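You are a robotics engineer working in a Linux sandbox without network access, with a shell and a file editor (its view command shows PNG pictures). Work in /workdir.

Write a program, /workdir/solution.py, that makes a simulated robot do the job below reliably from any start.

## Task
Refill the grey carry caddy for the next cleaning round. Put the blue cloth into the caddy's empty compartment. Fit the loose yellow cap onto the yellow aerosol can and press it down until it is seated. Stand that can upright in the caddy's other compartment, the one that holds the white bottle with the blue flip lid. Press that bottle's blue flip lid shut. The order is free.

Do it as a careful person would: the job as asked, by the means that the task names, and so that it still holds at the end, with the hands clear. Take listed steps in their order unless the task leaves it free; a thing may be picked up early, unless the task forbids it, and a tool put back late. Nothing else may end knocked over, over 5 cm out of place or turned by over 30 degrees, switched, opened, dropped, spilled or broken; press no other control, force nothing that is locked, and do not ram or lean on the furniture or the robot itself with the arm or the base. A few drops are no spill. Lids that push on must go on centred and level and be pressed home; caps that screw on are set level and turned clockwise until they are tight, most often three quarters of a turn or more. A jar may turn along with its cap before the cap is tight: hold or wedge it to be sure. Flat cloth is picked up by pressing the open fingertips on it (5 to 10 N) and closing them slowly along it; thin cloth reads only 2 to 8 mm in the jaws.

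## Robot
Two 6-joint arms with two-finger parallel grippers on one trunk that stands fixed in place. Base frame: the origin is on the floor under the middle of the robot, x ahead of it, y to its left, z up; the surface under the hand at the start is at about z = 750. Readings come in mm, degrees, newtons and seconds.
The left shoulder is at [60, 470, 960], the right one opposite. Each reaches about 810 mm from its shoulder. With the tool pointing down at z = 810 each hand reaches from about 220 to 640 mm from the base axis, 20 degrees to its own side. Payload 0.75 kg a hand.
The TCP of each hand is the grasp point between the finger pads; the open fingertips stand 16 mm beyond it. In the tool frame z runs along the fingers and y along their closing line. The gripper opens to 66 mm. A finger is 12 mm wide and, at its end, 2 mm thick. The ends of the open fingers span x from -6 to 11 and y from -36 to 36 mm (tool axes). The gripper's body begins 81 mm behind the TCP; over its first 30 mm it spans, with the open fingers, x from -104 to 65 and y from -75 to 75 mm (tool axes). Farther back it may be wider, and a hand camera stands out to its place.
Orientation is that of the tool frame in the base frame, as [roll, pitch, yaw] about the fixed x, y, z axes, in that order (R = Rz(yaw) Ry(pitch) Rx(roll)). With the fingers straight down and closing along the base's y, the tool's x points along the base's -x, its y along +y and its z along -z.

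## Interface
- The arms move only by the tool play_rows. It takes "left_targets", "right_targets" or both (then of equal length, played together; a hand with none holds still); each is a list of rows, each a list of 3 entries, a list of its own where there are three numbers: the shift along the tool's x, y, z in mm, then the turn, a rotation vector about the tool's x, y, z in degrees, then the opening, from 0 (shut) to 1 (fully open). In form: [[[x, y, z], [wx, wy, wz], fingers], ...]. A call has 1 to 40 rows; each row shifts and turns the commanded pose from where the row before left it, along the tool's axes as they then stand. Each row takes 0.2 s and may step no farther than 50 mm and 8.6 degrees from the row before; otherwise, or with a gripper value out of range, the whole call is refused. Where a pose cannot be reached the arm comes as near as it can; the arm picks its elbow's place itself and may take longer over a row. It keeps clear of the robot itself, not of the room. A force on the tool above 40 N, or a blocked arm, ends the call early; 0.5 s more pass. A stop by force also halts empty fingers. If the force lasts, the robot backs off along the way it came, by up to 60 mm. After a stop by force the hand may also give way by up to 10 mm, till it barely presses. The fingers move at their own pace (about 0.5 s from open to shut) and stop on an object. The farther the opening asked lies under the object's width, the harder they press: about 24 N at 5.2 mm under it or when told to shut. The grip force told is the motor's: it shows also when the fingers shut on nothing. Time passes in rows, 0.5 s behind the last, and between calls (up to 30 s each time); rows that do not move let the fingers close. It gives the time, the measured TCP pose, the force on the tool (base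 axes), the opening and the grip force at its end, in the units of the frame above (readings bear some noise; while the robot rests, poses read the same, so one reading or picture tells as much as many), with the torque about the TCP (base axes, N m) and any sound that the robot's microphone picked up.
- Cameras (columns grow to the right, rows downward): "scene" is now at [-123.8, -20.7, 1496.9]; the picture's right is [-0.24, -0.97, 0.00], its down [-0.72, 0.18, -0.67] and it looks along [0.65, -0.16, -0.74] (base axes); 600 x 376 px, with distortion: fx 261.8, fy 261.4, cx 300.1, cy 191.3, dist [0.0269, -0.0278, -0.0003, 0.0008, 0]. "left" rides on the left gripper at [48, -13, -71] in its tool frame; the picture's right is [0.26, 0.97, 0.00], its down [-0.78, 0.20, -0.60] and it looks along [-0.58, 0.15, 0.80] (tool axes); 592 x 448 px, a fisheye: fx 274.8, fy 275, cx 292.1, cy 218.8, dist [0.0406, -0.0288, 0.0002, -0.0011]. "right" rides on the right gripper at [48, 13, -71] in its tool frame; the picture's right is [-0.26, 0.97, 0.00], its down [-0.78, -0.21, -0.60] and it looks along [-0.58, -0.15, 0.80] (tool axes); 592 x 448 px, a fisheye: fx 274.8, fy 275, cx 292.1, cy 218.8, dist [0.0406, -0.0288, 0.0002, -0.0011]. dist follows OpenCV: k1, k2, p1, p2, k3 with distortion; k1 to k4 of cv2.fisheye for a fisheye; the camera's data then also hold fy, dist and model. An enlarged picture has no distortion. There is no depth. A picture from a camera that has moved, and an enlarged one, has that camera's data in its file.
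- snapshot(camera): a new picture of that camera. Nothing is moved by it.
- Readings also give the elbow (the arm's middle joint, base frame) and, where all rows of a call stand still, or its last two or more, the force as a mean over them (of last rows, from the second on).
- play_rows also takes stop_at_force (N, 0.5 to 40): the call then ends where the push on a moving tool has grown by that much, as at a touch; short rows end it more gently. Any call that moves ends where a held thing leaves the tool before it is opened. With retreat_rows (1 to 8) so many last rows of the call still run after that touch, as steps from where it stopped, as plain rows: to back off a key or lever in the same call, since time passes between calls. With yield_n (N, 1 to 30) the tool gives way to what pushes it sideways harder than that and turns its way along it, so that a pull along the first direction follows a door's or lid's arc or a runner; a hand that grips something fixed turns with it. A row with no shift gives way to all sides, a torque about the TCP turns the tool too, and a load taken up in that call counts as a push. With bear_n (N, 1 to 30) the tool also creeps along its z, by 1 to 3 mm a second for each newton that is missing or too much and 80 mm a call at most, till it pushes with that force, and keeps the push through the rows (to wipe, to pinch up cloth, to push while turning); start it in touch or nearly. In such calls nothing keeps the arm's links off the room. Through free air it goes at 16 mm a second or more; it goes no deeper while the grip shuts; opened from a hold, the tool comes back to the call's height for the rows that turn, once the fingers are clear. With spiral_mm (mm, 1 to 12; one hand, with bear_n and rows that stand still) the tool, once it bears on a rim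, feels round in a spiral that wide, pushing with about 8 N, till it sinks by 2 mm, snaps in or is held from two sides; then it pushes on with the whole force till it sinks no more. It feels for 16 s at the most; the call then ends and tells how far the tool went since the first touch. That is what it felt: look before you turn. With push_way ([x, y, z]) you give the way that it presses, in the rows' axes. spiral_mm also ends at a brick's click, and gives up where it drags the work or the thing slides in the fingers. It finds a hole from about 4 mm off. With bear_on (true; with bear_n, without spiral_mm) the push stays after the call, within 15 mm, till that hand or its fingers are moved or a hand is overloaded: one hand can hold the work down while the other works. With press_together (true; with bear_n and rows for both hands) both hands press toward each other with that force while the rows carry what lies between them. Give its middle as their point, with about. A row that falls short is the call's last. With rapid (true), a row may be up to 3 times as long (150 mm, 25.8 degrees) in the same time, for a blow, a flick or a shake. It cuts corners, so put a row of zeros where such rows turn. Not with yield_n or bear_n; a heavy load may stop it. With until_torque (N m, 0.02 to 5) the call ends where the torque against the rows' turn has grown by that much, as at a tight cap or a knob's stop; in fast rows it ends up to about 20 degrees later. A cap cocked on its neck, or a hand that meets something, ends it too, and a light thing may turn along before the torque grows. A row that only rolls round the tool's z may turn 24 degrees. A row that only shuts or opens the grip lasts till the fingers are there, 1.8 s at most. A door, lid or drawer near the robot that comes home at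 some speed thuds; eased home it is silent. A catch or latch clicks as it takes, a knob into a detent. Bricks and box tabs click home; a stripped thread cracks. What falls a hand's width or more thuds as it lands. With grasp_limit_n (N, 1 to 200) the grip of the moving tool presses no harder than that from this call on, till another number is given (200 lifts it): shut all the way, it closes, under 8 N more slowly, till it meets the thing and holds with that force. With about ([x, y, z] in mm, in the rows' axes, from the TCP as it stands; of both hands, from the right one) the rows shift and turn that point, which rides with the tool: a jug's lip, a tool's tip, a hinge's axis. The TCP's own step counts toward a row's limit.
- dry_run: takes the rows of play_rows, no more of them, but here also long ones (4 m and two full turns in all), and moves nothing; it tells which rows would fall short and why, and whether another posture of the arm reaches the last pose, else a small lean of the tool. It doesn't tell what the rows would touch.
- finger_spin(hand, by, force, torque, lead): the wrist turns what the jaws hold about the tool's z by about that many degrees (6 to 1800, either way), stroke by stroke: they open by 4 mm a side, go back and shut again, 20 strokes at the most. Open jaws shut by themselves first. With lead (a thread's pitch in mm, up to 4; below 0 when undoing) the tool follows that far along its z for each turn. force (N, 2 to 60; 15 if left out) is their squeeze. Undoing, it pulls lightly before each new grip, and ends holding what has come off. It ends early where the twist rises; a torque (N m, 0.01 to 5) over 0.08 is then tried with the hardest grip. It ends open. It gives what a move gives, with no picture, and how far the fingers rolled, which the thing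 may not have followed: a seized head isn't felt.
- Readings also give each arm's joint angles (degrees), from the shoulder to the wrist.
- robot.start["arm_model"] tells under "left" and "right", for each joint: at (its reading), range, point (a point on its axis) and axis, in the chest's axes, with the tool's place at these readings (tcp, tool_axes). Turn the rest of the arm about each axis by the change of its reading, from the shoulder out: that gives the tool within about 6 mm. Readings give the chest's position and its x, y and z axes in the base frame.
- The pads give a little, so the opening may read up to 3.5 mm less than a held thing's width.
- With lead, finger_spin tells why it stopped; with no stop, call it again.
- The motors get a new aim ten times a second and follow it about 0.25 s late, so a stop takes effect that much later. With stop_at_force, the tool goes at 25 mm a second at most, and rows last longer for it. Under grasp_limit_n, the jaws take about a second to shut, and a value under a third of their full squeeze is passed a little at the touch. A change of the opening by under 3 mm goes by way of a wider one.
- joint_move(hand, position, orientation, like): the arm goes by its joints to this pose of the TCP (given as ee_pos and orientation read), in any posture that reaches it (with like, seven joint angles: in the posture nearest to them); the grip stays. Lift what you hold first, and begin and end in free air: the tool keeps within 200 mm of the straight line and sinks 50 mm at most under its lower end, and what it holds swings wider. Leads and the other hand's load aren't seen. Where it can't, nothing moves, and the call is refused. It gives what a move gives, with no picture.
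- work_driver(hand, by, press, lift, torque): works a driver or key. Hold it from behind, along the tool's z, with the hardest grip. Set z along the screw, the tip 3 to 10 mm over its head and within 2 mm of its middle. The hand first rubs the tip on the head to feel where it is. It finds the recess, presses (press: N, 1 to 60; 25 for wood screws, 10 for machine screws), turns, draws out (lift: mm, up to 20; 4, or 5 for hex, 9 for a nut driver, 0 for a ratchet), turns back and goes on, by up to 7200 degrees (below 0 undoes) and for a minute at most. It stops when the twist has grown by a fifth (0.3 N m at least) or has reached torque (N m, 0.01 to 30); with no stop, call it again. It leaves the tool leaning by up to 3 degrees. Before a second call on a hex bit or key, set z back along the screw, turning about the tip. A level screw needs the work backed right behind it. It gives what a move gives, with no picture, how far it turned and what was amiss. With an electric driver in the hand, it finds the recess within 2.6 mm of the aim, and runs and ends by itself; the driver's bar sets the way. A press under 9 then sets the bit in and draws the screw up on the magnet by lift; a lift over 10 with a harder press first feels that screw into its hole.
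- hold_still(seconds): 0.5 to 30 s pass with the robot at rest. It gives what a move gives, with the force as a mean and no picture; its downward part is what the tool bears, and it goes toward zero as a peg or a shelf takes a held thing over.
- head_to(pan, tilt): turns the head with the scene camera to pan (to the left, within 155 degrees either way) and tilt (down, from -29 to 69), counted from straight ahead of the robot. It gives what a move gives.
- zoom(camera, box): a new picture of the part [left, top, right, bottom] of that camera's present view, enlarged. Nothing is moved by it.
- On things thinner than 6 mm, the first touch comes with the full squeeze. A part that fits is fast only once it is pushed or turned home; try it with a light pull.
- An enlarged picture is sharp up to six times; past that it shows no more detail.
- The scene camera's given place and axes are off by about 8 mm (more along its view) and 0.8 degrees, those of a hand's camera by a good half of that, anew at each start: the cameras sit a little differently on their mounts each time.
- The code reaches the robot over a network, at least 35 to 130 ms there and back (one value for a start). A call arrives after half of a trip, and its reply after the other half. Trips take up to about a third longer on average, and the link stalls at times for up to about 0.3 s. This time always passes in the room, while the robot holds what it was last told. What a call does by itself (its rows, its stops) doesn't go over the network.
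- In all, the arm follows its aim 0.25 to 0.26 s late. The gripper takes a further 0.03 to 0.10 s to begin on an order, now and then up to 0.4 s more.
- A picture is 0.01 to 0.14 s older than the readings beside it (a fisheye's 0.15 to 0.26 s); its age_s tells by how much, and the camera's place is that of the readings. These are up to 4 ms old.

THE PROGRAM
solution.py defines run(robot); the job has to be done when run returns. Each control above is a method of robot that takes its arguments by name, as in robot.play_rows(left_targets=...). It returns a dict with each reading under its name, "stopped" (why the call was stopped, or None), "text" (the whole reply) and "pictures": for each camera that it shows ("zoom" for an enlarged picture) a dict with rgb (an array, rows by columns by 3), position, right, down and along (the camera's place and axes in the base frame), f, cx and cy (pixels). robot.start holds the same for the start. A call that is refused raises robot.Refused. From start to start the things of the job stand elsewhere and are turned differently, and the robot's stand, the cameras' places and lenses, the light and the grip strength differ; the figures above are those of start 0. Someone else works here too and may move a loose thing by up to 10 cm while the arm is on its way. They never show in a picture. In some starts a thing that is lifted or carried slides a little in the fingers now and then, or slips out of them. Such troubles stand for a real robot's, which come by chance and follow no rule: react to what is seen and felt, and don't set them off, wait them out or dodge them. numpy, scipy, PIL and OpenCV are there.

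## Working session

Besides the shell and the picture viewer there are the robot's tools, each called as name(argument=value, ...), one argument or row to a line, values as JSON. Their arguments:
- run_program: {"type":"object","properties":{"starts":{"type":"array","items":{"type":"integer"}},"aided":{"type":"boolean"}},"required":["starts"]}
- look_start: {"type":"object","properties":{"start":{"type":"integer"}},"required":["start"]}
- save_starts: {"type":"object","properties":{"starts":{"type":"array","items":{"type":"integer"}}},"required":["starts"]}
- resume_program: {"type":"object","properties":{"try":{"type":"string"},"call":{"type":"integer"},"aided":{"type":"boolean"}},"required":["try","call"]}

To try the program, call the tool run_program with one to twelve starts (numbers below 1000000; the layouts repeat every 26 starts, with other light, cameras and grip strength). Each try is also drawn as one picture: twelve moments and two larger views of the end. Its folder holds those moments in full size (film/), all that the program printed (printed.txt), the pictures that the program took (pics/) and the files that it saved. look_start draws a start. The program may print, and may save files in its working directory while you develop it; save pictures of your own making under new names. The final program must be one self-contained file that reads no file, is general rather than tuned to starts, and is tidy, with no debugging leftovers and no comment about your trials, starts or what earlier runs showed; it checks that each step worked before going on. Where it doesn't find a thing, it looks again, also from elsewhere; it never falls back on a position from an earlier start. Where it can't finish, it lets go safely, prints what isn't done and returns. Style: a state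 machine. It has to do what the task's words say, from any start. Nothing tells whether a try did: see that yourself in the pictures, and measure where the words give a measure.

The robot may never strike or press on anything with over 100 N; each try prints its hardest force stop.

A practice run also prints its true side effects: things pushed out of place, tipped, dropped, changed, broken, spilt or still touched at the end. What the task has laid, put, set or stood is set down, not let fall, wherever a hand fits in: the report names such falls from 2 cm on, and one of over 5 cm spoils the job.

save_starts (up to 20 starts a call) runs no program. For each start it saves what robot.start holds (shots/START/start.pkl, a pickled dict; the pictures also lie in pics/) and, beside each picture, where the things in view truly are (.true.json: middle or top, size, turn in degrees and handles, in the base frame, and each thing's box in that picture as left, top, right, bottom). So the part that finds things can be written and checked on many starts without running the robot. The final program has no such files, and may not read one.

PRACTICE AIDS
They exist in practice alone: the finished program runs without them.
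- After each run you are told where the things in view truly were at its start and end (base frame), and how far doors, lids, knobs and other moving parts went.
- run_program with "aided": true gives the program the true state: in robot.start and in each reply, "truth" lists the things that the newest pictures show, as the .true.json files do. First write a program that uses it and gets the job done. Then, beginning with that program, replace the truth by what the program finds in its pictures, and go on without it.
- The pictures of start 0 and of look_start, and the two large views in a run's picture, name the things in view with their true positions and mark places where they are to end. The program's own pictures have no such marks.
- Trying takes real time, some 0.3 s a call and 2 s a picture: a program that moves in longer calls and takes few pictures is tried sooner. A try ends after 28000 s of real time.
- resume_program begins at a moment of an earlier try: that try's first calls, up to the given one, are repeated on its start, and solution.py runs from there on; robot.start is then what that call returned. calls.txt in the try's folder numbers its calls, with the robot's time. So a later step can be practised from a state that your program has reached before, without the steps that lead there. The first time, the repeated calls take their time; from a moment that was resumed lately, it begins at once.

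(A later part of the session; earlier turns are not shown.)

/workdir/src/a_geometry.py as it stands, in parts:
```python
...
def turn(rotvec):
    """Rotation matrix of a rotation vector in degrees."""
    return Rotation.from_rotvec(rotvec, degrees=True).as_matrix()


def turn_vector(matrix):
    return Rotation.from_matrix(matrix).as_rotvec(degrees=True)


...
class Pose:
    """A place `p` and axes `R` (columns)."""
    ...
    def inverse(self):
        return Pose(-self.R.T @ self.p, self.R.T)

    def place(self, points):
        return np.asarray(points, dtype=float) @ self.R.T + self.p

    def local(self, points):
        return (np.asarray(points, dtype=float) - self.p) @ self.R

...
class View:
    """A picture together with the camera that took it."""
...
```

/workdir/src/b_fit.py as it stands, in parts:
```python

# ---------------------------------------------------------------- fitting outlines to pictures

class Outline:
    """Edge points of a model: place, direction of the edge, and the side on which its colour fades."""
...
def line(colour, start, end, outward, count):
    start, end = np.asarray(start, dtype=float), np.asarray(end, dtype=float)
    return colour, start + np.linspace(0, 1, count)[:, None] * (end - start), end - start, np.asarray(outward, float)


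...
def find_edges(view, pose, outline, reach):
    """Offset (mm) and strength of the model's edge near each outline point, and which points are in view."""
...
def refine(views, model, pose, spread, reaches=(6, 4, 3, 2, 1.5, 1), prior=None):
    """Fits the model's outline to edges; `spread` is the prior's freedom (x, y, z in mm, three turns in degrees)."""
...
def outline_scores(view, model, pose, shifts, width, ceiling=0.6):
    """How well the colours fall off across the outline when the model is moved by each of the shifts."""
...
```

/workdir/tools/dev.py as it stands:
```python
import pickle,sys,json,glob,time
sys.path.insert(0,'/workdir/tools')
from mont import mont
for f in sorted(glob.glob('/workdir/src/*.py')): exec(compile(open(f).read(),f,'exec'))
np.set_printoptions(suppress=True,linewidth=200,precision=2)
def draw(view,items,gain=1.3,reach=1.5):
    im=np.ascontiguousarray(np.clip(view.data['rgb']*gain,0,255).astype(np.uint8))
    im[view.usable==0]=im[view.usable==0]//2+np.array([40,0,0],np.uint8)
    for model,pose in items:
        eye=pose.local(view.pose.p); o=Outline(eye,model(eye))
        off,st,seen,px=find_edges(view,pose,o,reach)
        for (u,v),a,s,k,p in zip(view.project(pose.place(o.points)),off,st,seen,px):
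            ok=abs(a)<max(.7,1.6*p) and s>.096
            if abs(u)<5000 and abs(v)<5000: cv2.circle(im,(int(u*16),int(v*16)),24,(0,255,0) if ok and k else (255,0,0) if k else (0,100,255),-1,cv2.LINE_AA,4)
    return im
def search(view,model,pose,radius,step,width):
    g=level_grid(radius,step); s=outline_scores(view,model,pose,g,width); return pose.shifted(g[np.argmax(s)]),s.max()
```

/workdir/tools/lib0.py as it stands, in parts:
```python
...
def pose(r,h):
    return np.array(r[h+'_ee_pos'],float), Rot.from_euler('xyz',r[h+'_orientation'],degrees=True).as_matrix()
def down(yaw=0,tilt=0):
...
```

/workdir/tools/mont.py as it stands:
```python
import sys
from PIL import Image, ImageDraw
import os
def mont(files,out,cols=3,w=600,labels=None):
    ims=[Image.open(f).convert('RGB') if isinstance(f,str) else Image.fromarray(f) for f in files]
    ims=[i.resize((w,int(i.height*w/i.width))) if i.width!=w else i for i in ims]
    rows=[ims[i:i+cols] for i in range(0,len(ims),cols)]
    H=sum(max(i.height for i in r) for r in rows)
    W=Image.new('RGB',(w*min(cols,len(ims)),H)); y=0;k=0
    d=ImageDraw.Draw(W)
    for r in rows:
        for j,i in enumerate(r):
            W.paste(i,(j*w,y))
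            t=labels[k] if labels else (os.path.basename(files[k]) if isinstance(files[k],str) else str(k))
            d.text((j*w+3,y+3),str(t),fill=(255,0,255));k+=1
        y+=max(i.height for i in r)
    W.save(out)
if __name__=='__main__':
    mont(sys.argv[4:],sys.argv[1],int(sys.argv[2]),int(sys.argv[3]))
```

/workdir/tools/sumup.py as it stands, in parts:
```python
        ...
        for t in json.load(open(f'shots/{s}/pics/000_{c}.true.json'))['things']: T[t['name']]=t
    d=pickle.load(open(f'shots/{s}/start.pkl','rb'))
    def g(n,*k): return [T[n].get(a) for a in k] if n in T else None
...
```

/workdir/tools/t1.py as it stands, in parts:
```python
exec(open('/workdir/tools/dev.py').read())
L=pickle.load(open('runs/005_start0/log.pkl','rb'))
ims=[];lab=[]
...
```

View /workdir/view/a.png

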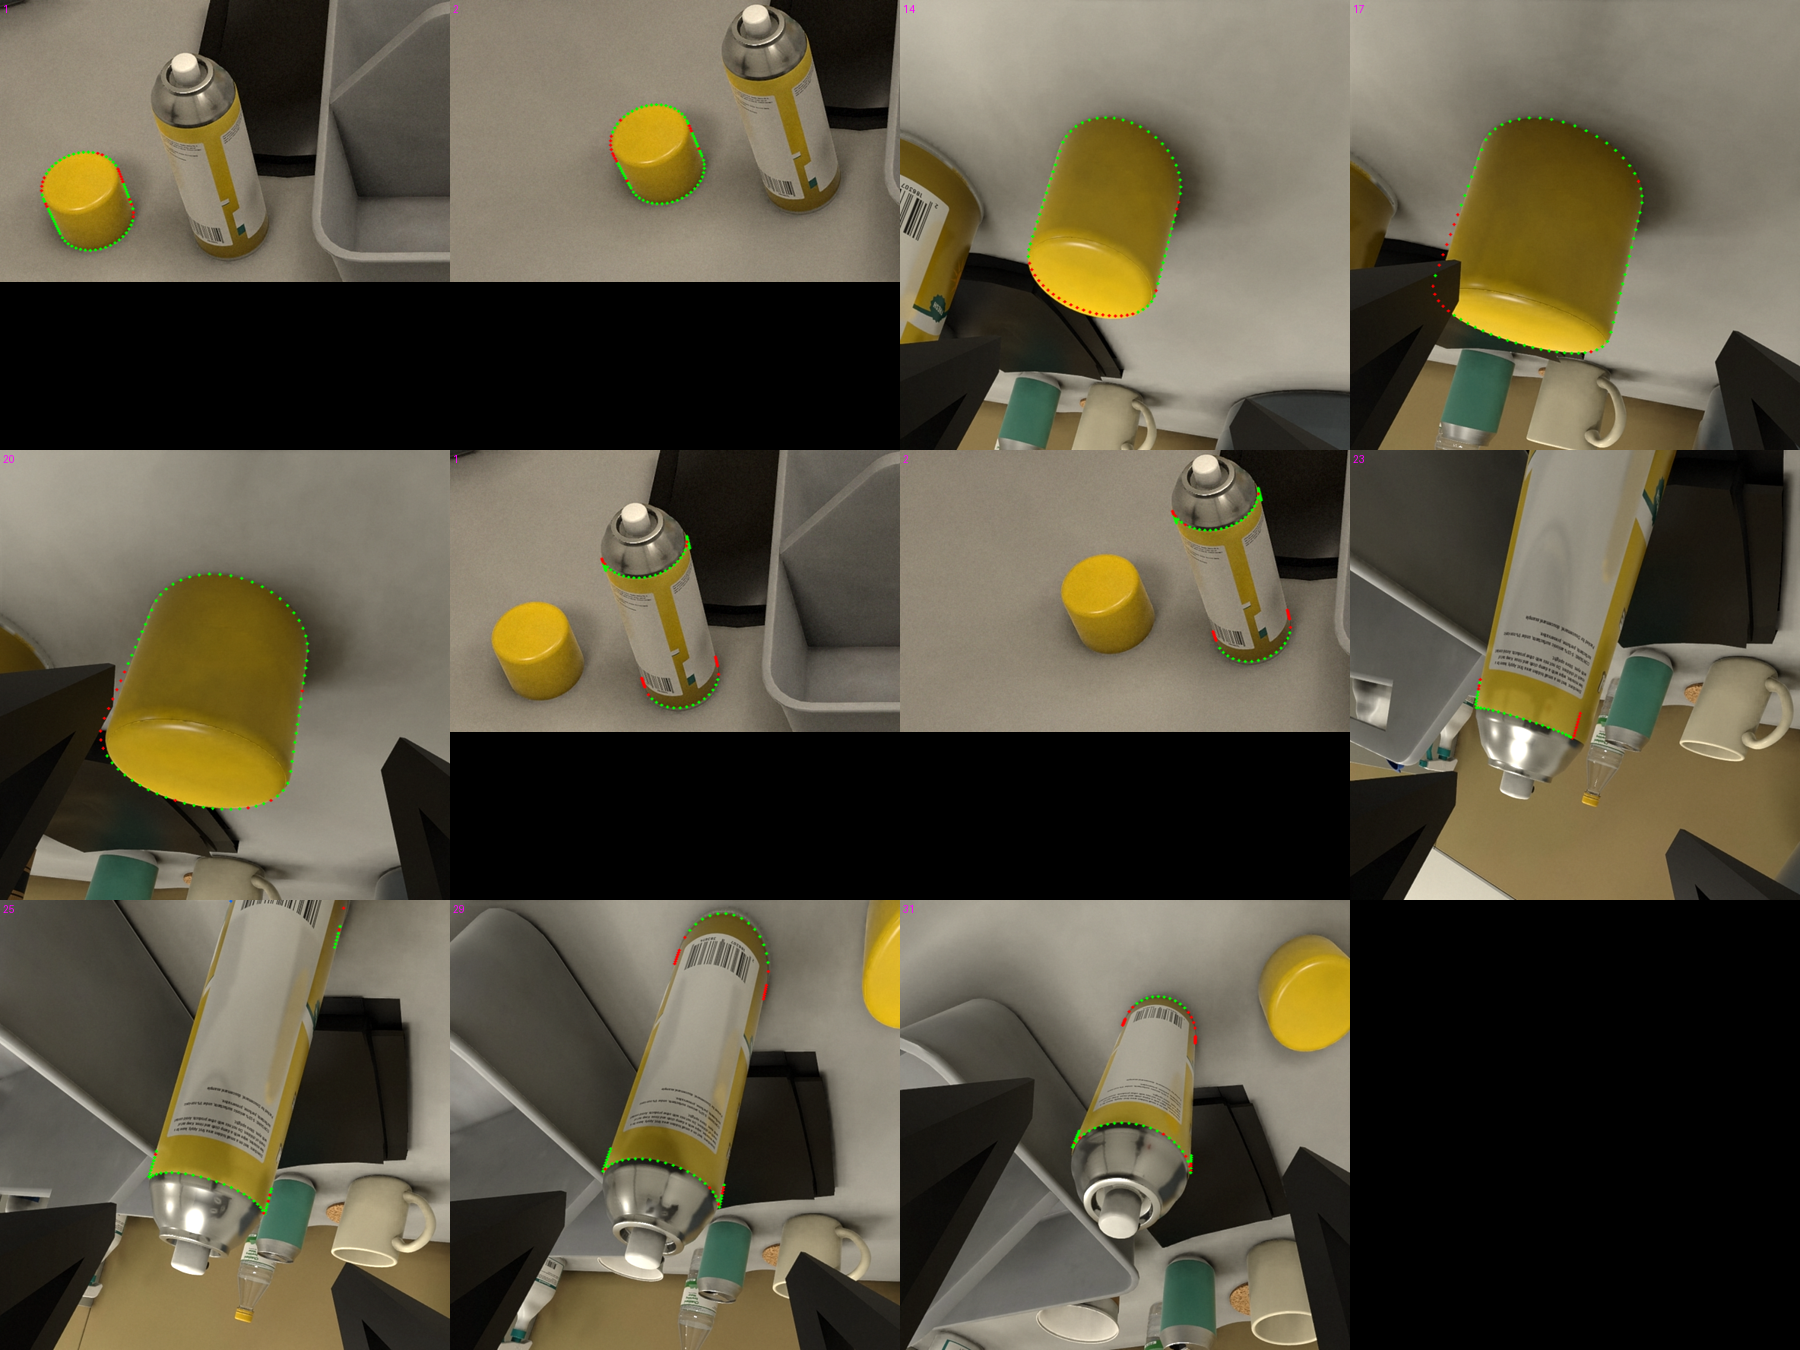

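```bash
cd /workdir; cat > tools/t2.py <<'E'
exec(open('/workdir/tools/dev.py').read())
L=pickle.load(open('runs/005_start0/log.pkl','rb'))
def toolpose(r,h): return Pose(r[h+'_ee_pos'],Rotation.from_euler('xyz',r[h+'_orientation'],degrees=True).as_matrix())
for i in (5,7,9,13,22,34,42):
    v=View(L[i]['pic']); c=toolpose(L[i]['r'],L[i]['cam']).inverse()@v.pose; print(i,L[i]['cam'],c.p,c.R.T.round(4).tolist())
v=View(L[5]['pic']); cam=toolpose(L[5]['r'],'left').inverse()@v.pose
def back(i,uv,ax,val):
    c=L[i]['pic']; d=cam.R@np.array([(uv[0]-c['cx'])/c['f'],(uv[1]-c['cy'])/c['f'],1]); return cam.p+d*(val-cam.p[ax])/d[ax]
for i,pts in ((11,[(320,264),(313,395),(299,258)]),(12,[(258,232),(197,338),(274,235)])):
    for uv in pts: print(i,back(i,np.array(uv)*592/600,2,16))
# corners at the three openings
for i in (6,8,10):
    g=cv2.GaussianBlur(L[i]['pic']['rgb'].mean(2),(0,0),.7); m=(g<70).astype(np.uint8)
    for cn in cv2.findContours(m,cv2.RETR_EXTERNAL,cv2.CHAIN_APPROX_NONE)[0]:
        if len(cn)>300: print(i,L[i]['r']['left_finger_gap'],cv2.approxPolyDP(cn,1.2,True)[:,0].tolist()[:30])
# spread of the tips over starts
ims=[]
for h in('left','right'):
    A=np.array([pickle.load(open(f'shots/{s}/start.pkl','rb'))['pictures'][h]['rgb'] for s in range(40)])
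    ims.append(np.median(A,0).astype(np.uint8)); ims.append((255*(A.max(3)<55).mean(0))[...,None].repeat(3,2).astype(np.uint8))
mont(ims+[L[8]['pic']['rgb'],L[10]['pic']['rgb']],'view/a.png',3,592)
E
python3 tools/t2.py
```

```text
5 left [ 48.13 -13.24 -71.76] [[0.2556, 0.9668, -0.0021], [-0.7764, 0.2039, -0.5964], [-0.5761, 0.1541, 0.8027]]
7 left [ 47.78 -13.21 -71.51] [[0.2556, 0.9668, -0.0016], [-0.7765, 0.2043, -0.596], [-0.5759, 0.1535, 0.803]]
9 left [ 47.98 -13.21 -71.61] [[0.2555, 0.9668, -0.0014], [-0.7761, 0.2042, -0.5966], [-0.5765, 0.1535, 0.8025]]
13 left [ 46.95 -12.96 -71.45] [[0.2552, 0.9669, -0.0013], [-0.7768, 0.2042, -0.5958], [-0.5758, 0.1531, 0.8032]]
22 left [ 46.99 -12.84 -70.87] [[0.2547, 0.967, 0.0001], [-0.7771, 0.2048, -0.5951], [-0.5755, 0.1515, 0.8037]]
34 right [ 47.23  12.1  -70.7 ] [[-0.2559, 0.9667, -0.0012], [-0.776, -0.2062, -0.5961], [-0.5765, -0.1516, 0.8029]]
42 right [ 47.49  12.57 -70.47] [[-0.256, 0.9667, -0.0026], [-0.7753, -0.2069, -0.5967], [-0.5774, -0.1508, 0.8024]]
11 [  7.1  -34.17  16.  ]
11 [ -3.74 -34.07  16.  ]
11 [  7.17 -35.66  16.  ]
12 [ 6.21 38.33 16.  ]
12 [-4.81 38.31 16.  ]
12 [ 6.28 39.72 16.  ]
6 66.0 [[5, 591], [18, 591], [20, 578], [23, 575], [25, 576], [24, 580], [28, 582], [24, 591], [266, 591], [265, 574], [263, 569], [264, 566], [262, 562], [267, 546], [269, 548], [272, 556], [274, 578], [278, 587], [280, 579], [283, 576], [282, 571], [283, 566], [286, 563], [286, 557], [280, 544], [281, 537], [278, 534], [274, 523], [262, 509], [254, 505]]
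6 66.0 [[591, 282], [587, 287], [591, 292], [587, 296], [582, 295], [576, 302], [576, 306], [569, 311], [544, 344], [545, 348], [541, 348], [553, 371], [552, 374], [556, 375], [557, 378], [565, 378], [567, 380], [566, 383], [560, 383], [558, 380], [554, 382], [553, 379], [553, 385], [548, 383], [548, 371], [543, 359], [538, 353], [523, 370], [471, 340], [464, 338]]
6 66.0 [[104, 247], [93, 246], [0, 255], [0, 490], [104, 299], [107, 249]]
8 33.0 [[381, 318], [362, 360], [388, 591], [509, 591], [478, 526], [479, 524], [527, 591], [591, 591], [591, 390], [588, 392], [578, 384], [577, 388], [567, 391], [565, 388], [568, 383], [566, 385], [561, 384], [559, 387], [557, 385], [558, 383], [556, 382], [555, 383], [557, 385], [551, 387], [550, 395], [548, 397], [548, 400], [556, 405], [553, 406], [549, 404]]
8 33.0 [[589, 296], [586, 298], [581, 297], [576, 304], [576, 306], [586, 308], [589, 311], [585, 315], [584, 312], [579, 309], [572, 310], [543, 347], [545, 352], [544, 353], [542, 350], [540, 351], [548, 364], [549, 362], [556, 364], [564, 370], [560, 371], [562, 375], [558, 378], [562, 379], [562, 373], [573, 375], [564, 371], [568, 369], [569, 371], [574, 370]]
8 33.0 [[202, 272], [191, 271], [0, 314], [0, 591], [263, 591], [259, 560], [265, 545], [270, 554], [274, 583], [276, 583], [278, 579], [280, 562], [277, 556], [277, 549], [271, 531], [272, 529], [264, 521], [264, 517], [261, 516], [256, 510], [248, 507], [244, 502], [222, 492], [218, 492], [206, 486], [180, 480], [136, 477], [145, 449], [195, 320], [203, 276]]
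10 9.9 [[322, 303], [306, 345], [314, 591], [591, 591], [591, 487], [584, 481], [584, 476], [581, 474], [580, 468], [582, 456], [586, 451], [591, 449], [591, 389], [588, 390], [579, 383], [575, 385], [574, 382], [573, 384], [576, 386], [573, 388], [568, 388], [568, 379], [565, 380], [567, 382], [566, 384], [562, 383], [559, 385], [557, 381], [554, 384], [552, 380]]
10 9.9 [[267, 288], [255, 288], [47, 364], [0, 383], [0, 591], [264, 591], [261, 560], [266, 548], [272, 562], [274, 584], [276, 587], [278, 585], [278, 581], [281, 576], [280, 574], [283, 571], [282, 561], [284, 558], [279, 556], [278, 552], [280, 547], [277, 545], [273, 528], [263, 514], [261, 514], [257, 509], [254, 509], [244, 500], [234, 497], [229, 493]]
```

View /workdir/view/a.png

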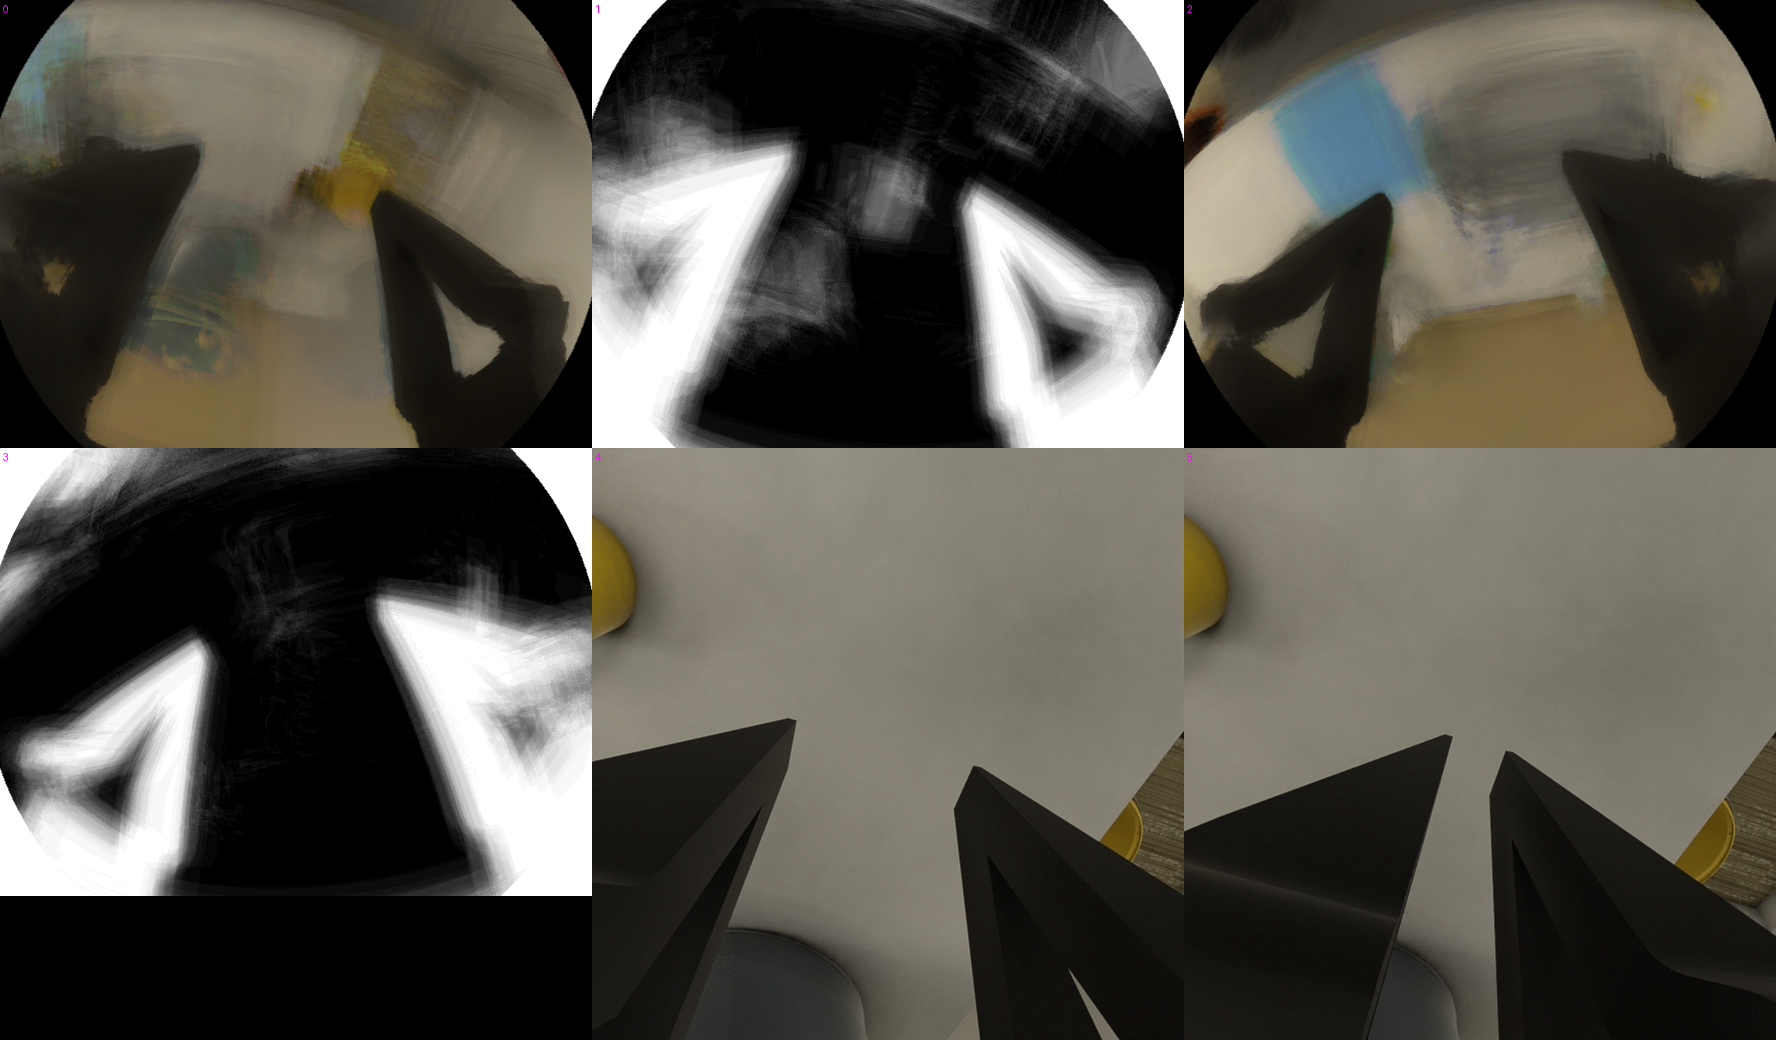

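```bash
cd /workdir; cat >> tools/dev.py <<'E'
def toolpose(r,h): return Pose(r[h+'_ee_pos'],Rotation.from_euler('xyz',r[h+'_orientation'],degrees=True).as_matrix())
def bundle(groups,shape,sig,reaches=(4,3,2,1.5,1,1),psig=(20,20,20,5,5,5),verbose=True):
    """groups: list of dict(views, pose (world->group frame, fitted), items(shape)->[(model,localpose)])"""
    names=list(shape); th=np.array([shape[k] for k in names],float); th0=th.copy(); S=np.array([sig[k] for k in names])
    G=len(groups); n=len(th)
    for reach in reaches:
        J=[];O=[];W=[];N=[]
        for gi,g in enumerate(groups):
            for v in g['views']:
                for k,(model,lp) in enumerate(g['items'](dict(zip(names,th)))):
                    pose=g['pose']@lp; eye=pose.local(v.pose.p); o=Outline(eye,model(eye))
                    off,st,seen,px=find_edges(v,pose,o,reach)
                    P=pose.place(o.points); A=o.across@pose.R.T
                    j=np.zeros((len(P),n+6*G)); j[:,n+6*gi:n+6*gi+6]=np.hstack([A,np.radians(np.cross(P-g['pose'].p,A))])
                    for a in range(n):
                        for d in (1e-3,-1e-3):
                            t2=th.copy(); t2[a]+=d
                            m2,lp2=g['items'](dict(zip(names,t2)))[k]; p2=g['pose']@lp2; o2=Outline(p2.local(v.pose.p),m2(p2.local(v.pose.p)))
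                            if len(o2.points)==len(P): j[:,a]=np.sum((p2.place(o2.points)-P)*A,1)/d; break
                    J.append(j);O.append(off);W.append(np.clip(st/.12-.3,0,1)*seen);N.append(np.maximum(.8*px,.1))
        J,O,W,N=map(np.concatenate,(J,O,W,N))
        K=np.r_[1/S**2,np.tile(1/np.array(psig)**2,G)]; dr=np.r_[th-th0,np.zeros(6*G)]; mv=np.zeros(n+6*G)
        for wd in (1.2,.9,.7,.5,.5):
            e=(O-J@mv)/np.maximum(wd*reach,2.5*N); w=W*np.maximum(1-e*e,0)**2/N**2
            H=(J.T*w)@J+np.diag(K); mv=np.linalg.solve(H,(J.T*w)@O-K*dr)
        th+=mv[:n]
        for gi,g in enumerate(groups):
            m=mv[n+6*gi:n+6*gi+6]; g['pose']=Pose(g['pose'].p+m[:3],turn(m[3:])@g['pose'].R)
    if verbose: print({k:'%.3f+-%.2f'%(a,b) for k,a,b in zip(names,th,np.sqrt(np.diag(np.linalg.inv(H))))},'inl',np.mean(np.abs(O-J@mv)[W>0]<2*N[W>0]).round(2))
    return dict(zip(names,th))
E
cat > tools/t3.py <<'E'
exec(open('/workdir/tools/dev.py').read())
M={}
for h in('left','right'):
    cs=[]
    for s in range(40):
        d=pickle.load(open(f'shots/{s}/start.pkl','rb')); cs.append(toolpose(d,h).inverse()@View(d['pictures'][h]).pose)
    P=np.array([c.p for c in cs]); Rm=Rotation.from_matrix([c.R for c in cs]).mean().as_matrix()
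    print(h,P.mean(0),P.std(0),np.std([turn_vector(c.R@Rm.T) for c in cs],0),turn_vector(Rm).round(3)); M[h]=Pose(P.mean(0),Rm)
pickle.dump({h:(m.p,m.R) for h,m in M.items()},open('view/mount.pkl','wb'))
def fm(q,gap):
    def model(eye):
        out=[]
        for s in(-1,1):
            y=gap/2+q['e']; A=vec(q['xm']+q['w'],s*y,16); B=vec(q['xm']-q['w'],s*y,16); C=A+vec(0,s*q['t'],0)
            d1=vec(q['a1'],s*q['b1'],-1); d2=vec(-q['a2'],s*q['b2'],-1)
            out.append(line(darkness,C+d1,C+28*d1,(1,s,0),12))
            if s*eye[1]<y-3:
                out+= [line(darkness,A+.1*(B-A),B+.1*(A-B),(0,-s,1),10),line(darkness,B+d2,B+40*d2,(-1,-s,0),12)]
        return out
    return model
L=pickle.load(open('runs/005_start0/log.pkl','rb'))
q=dict(e=2.5,xm=1.2,w=5.5,t=1.5,a1=.25,b1=.35,a2=.2,b2=.05); sg=dict(e=2,xm=1e-3,w=1,t=1e-3,a1=.2,b1=.2,a2=.2,b2=.2)
vs=[]
for i in (5,6,7,8,9,10,11,12):
    v=View(L[i]['pic']); v.pose=M['left']; vs.append((v,L[i]['r']['left_finger_gap']))
# one shared pose: emulate with per-view items
class Multi(dict): pass
groups=[dict(views=[v],pose=Pose((0,1.8,0)),items=(lambda q,g=g:[(fm(q,g),Pose((0,0,0)))])) for v,g in vs]
mont([draw(g['views'][0],[(m,g['pose']@p) for m,p in g['items'](q)]) for g in groups],'view/a.png',4,450)
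E
python3 tools/t3.py
```

```text
left [ 48.02 -12.67 -71.81] [0.38 0.37 0.2 ] [0.05 0.06 0.05] [-31.18 -24.    72.45]
right [ 48.    12.78 -70.63] [0.54 0.62 0.22] [0.04 0.06 0.05] [-25.69 -33.37 100.81]
```

View /workdir/view/a.png

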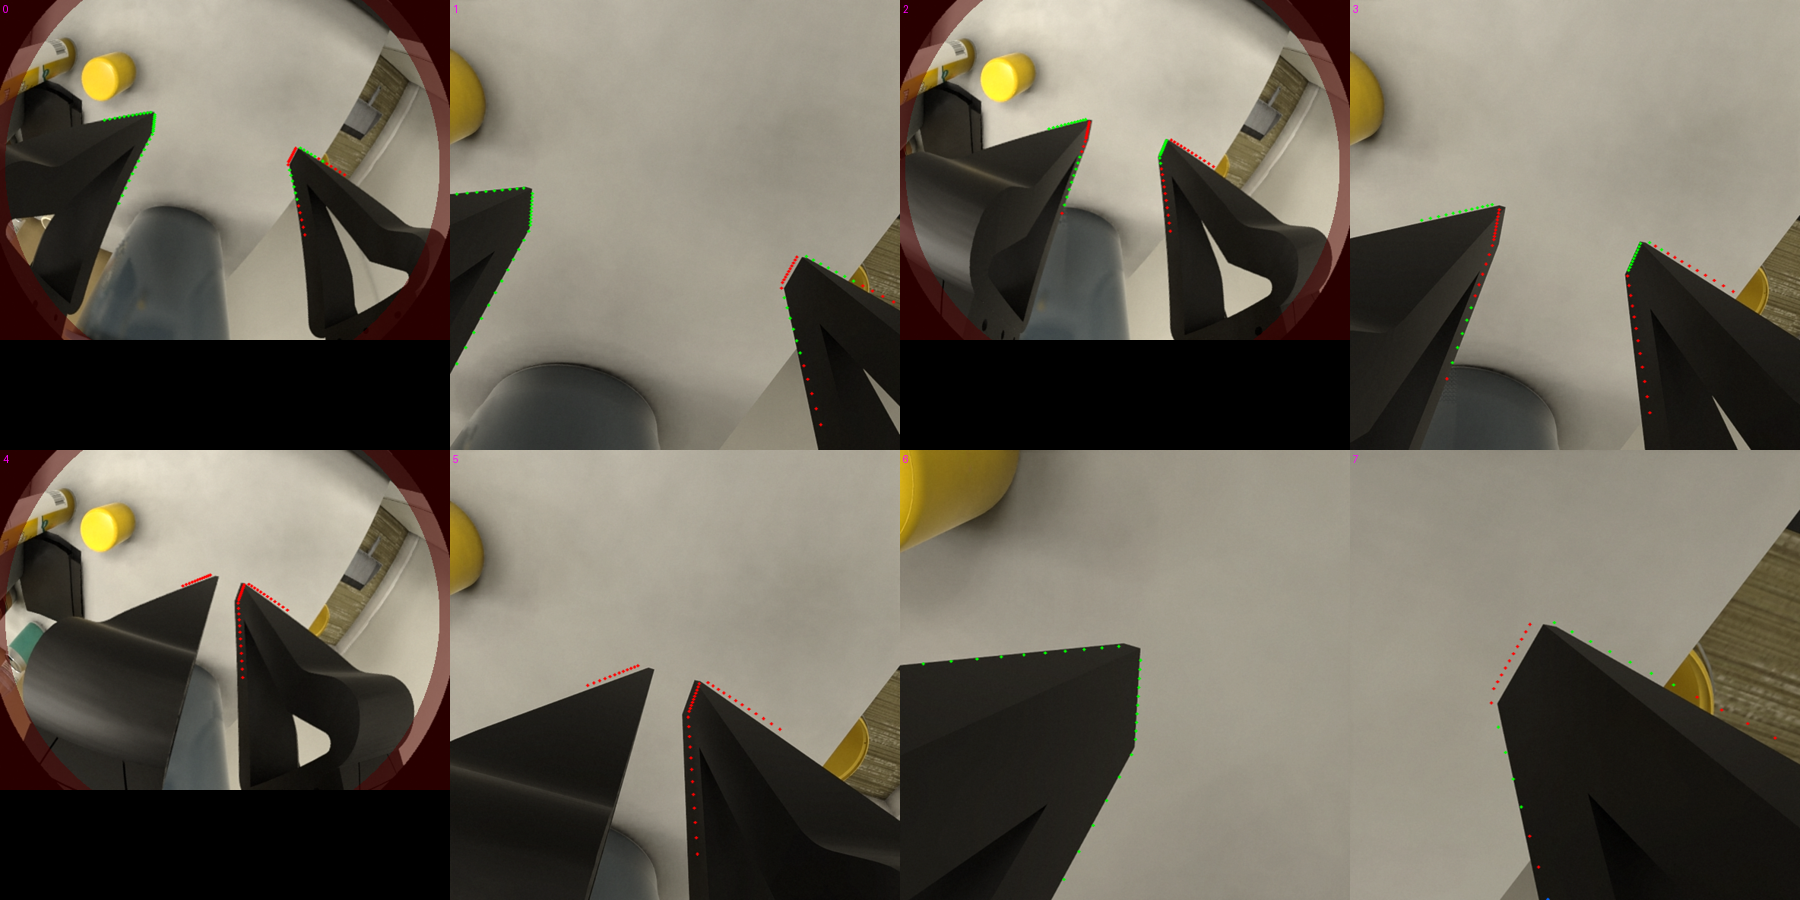

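```bash
cd /workdir; sed -i "s/g\['items'\](dict(zip(names,th)))/g['items'](dict(zip(names,th)),v)/; s/g\['items'\](dict(zip(names,t2)))/g['items'](dict(zip(names,t2)),v)/" tools/dev.py
cat > tools/t3.py <<'E'
exec(open('/workdir/tools/dev.py').read())
M={h:Pose(*a) for h,a in pickle.load(open('view/mount.pkl','rb')).items()}
for h,s in(('left',-1),('right',1)): M[h].p=vec(48,12.7*s,-71.2)
def fm(q,gap):
    def model(eye):
        out=[]
        for s in(-1,1):
            y=gap/2*q['k']+q['e']; A=vec(q['xm']+q['w'],s*y,16); B=vec(q['xm']-q['w'],s*y,16); C=A+vec(0,s*q['t'],0)
            d1=vec(q['a1'],s*q['b1'],-1); d2=vec(-q['a2'],s*q['b2'],-1)
            out.append(line(darkness,C+d1,C+28*d1,(1,s,0),12))
            if s*eye[1]<y-3:
                out+= [line(darkness,A+.1*(B-A),B+.1*(A-B),(0,-s,1),10),line(darkness,B+d2,B+40*d2,(-1,-s,0),12)]
        return out
    return model
L=pickle.load(open('runs/005_start0/log.pkl','rb'))
q=dict(k=1.09,e=0,xm=1.2,w=5.5,t=1.5,a1=.25,b1=.35,a2=.2,b2=.05); sg=dict(k=1e-4,e=2,xm=1e-3,w=1,t=1e-3,a1=.2,b1=.2,a2=.2,b2=.2)
vs=[]
for i in (5,6,7,8,9,10,11,12):
    v=View(L[i]['pic']); v.pose=M['left']; v.gap=L[i]['r']['left_finger_gap']; vs.append(v)
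it=lambda q,v:[(fm(q,v.gap),Pose((0,0,0)))]
groups=[dict(views=vs,pose=Pose((0,1.8,0)),items=it)]
q=bundle(groups,q,sg,reaches=(3,2,1.5,1,1,.6,.6),psig=(5,5,5,.5,.5,.5)); print(groups[0]['pose'].p,turn_vector(groups[0]['pose'].R))
ims=[draw(v,[(m,groups[0]['pose']@p) for m,p in it(q,v)]) for v in vs]
for h in M:
    out=[]
    for s in range(40):
        v=View(pickle.load(open(f'shots/{s}/start.pkl','rb'))['pictures'][h]); v.pose=M[h]
        g=np.array([(x,y,z) for x in range(-9,10) for y in range(-9,10) for z in range(-12,13,2)],float)
        sc=outline_scores(v,fm(q,66),Pose((0,0,0)),g,1.)
        f=refine([v],fm(q,66),Pose(g[np.argmax(sc)]),(6,6,6,.4,.4,.4),reaches=(3,2,1,1,.6),prior=Pose((0,0,0)))
        out.append(np.r_[f.pose.p,turn_vector(f.pose.R),f.support])
    out=np.array(out); print(h,out.mean(0),out.std(0),out[:,6].min())
mont(ims,'view/a.png',4,450)
E
python3 tools/t3.py
```

```text
{'k': '1.090+-0.00', 'e': '0.073+-0.04', 'xm': '1.200+-0.00', 'w': '5.502+-0.04', 't': '1.500+-0.00', 'a1': '0.198+-0.01', 'b1': '0.449+-0.01', 'a2': '0.346+-0.01', 'b2': '0.095+-0.00'} inl 1.0
[-0.07  2.05  0.23] [-0.5  -0.12  0.37]
left [-1.49 -0.23  7.84 -0.    0.02  0.03  0.87] [3.88 2.61 3.97 0.1  0.02 0.14 0.09] 0.5588235294117647
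right [-2.64 -2.18  7.94  0.05  0.01 -0.08  0.85] [4.22 2.51 3.93 0.1  0.03 0.13 0.1 ] 0.45588235294117646
```

```bash
cd /workdir; sed -i "s/q=dict(k=1.09,e=0,xm=1.2,w=5.5,t=1.5/q=dict(k=1.0,e=0,xm=0,w=5.0,t=1.4/; s/pose=Pose((0,1.8,0)),items=it/pose=Pose((5,.8,-7)),items=it/; s/for x in range(-9,10) for y in range(-9,10) for z in range(-12,13,2)/for x in range(-12,13) for y in range(-9,10) for z in range(-14,15,2)/" tools/t3.py; python3 tools/t3.py
```

```text
{'k': '1.000+-0.00', 'e': '0.060+-0.04', 'xm': '0.000+-0.00', 'w': '5.041+-0.04', 't': '1.400+-0.00', 'a1': '0.197+-0.01', 'b1': '0.451+-0.01', 'a2': '0.348+-0.01', 'b2': '0.096+-0.00'} inl 1.0
[ 5.02  0.83 -7.01] [-0.48 -0.14  0.38]
left [ 3.64 -1.2   0.19 -0.01  0.02  0.04  0.89] [3.65 2.43 3.62 0.11 0.03 0.14 0.06] 0.7205882352941176
right [ 2.48 -1.1   0.51  0.07  0.01 -0.1   0.89] [4.16 2.14 3.76 0.11 0.03 0.14 0.06] 0.6617647058823529
```

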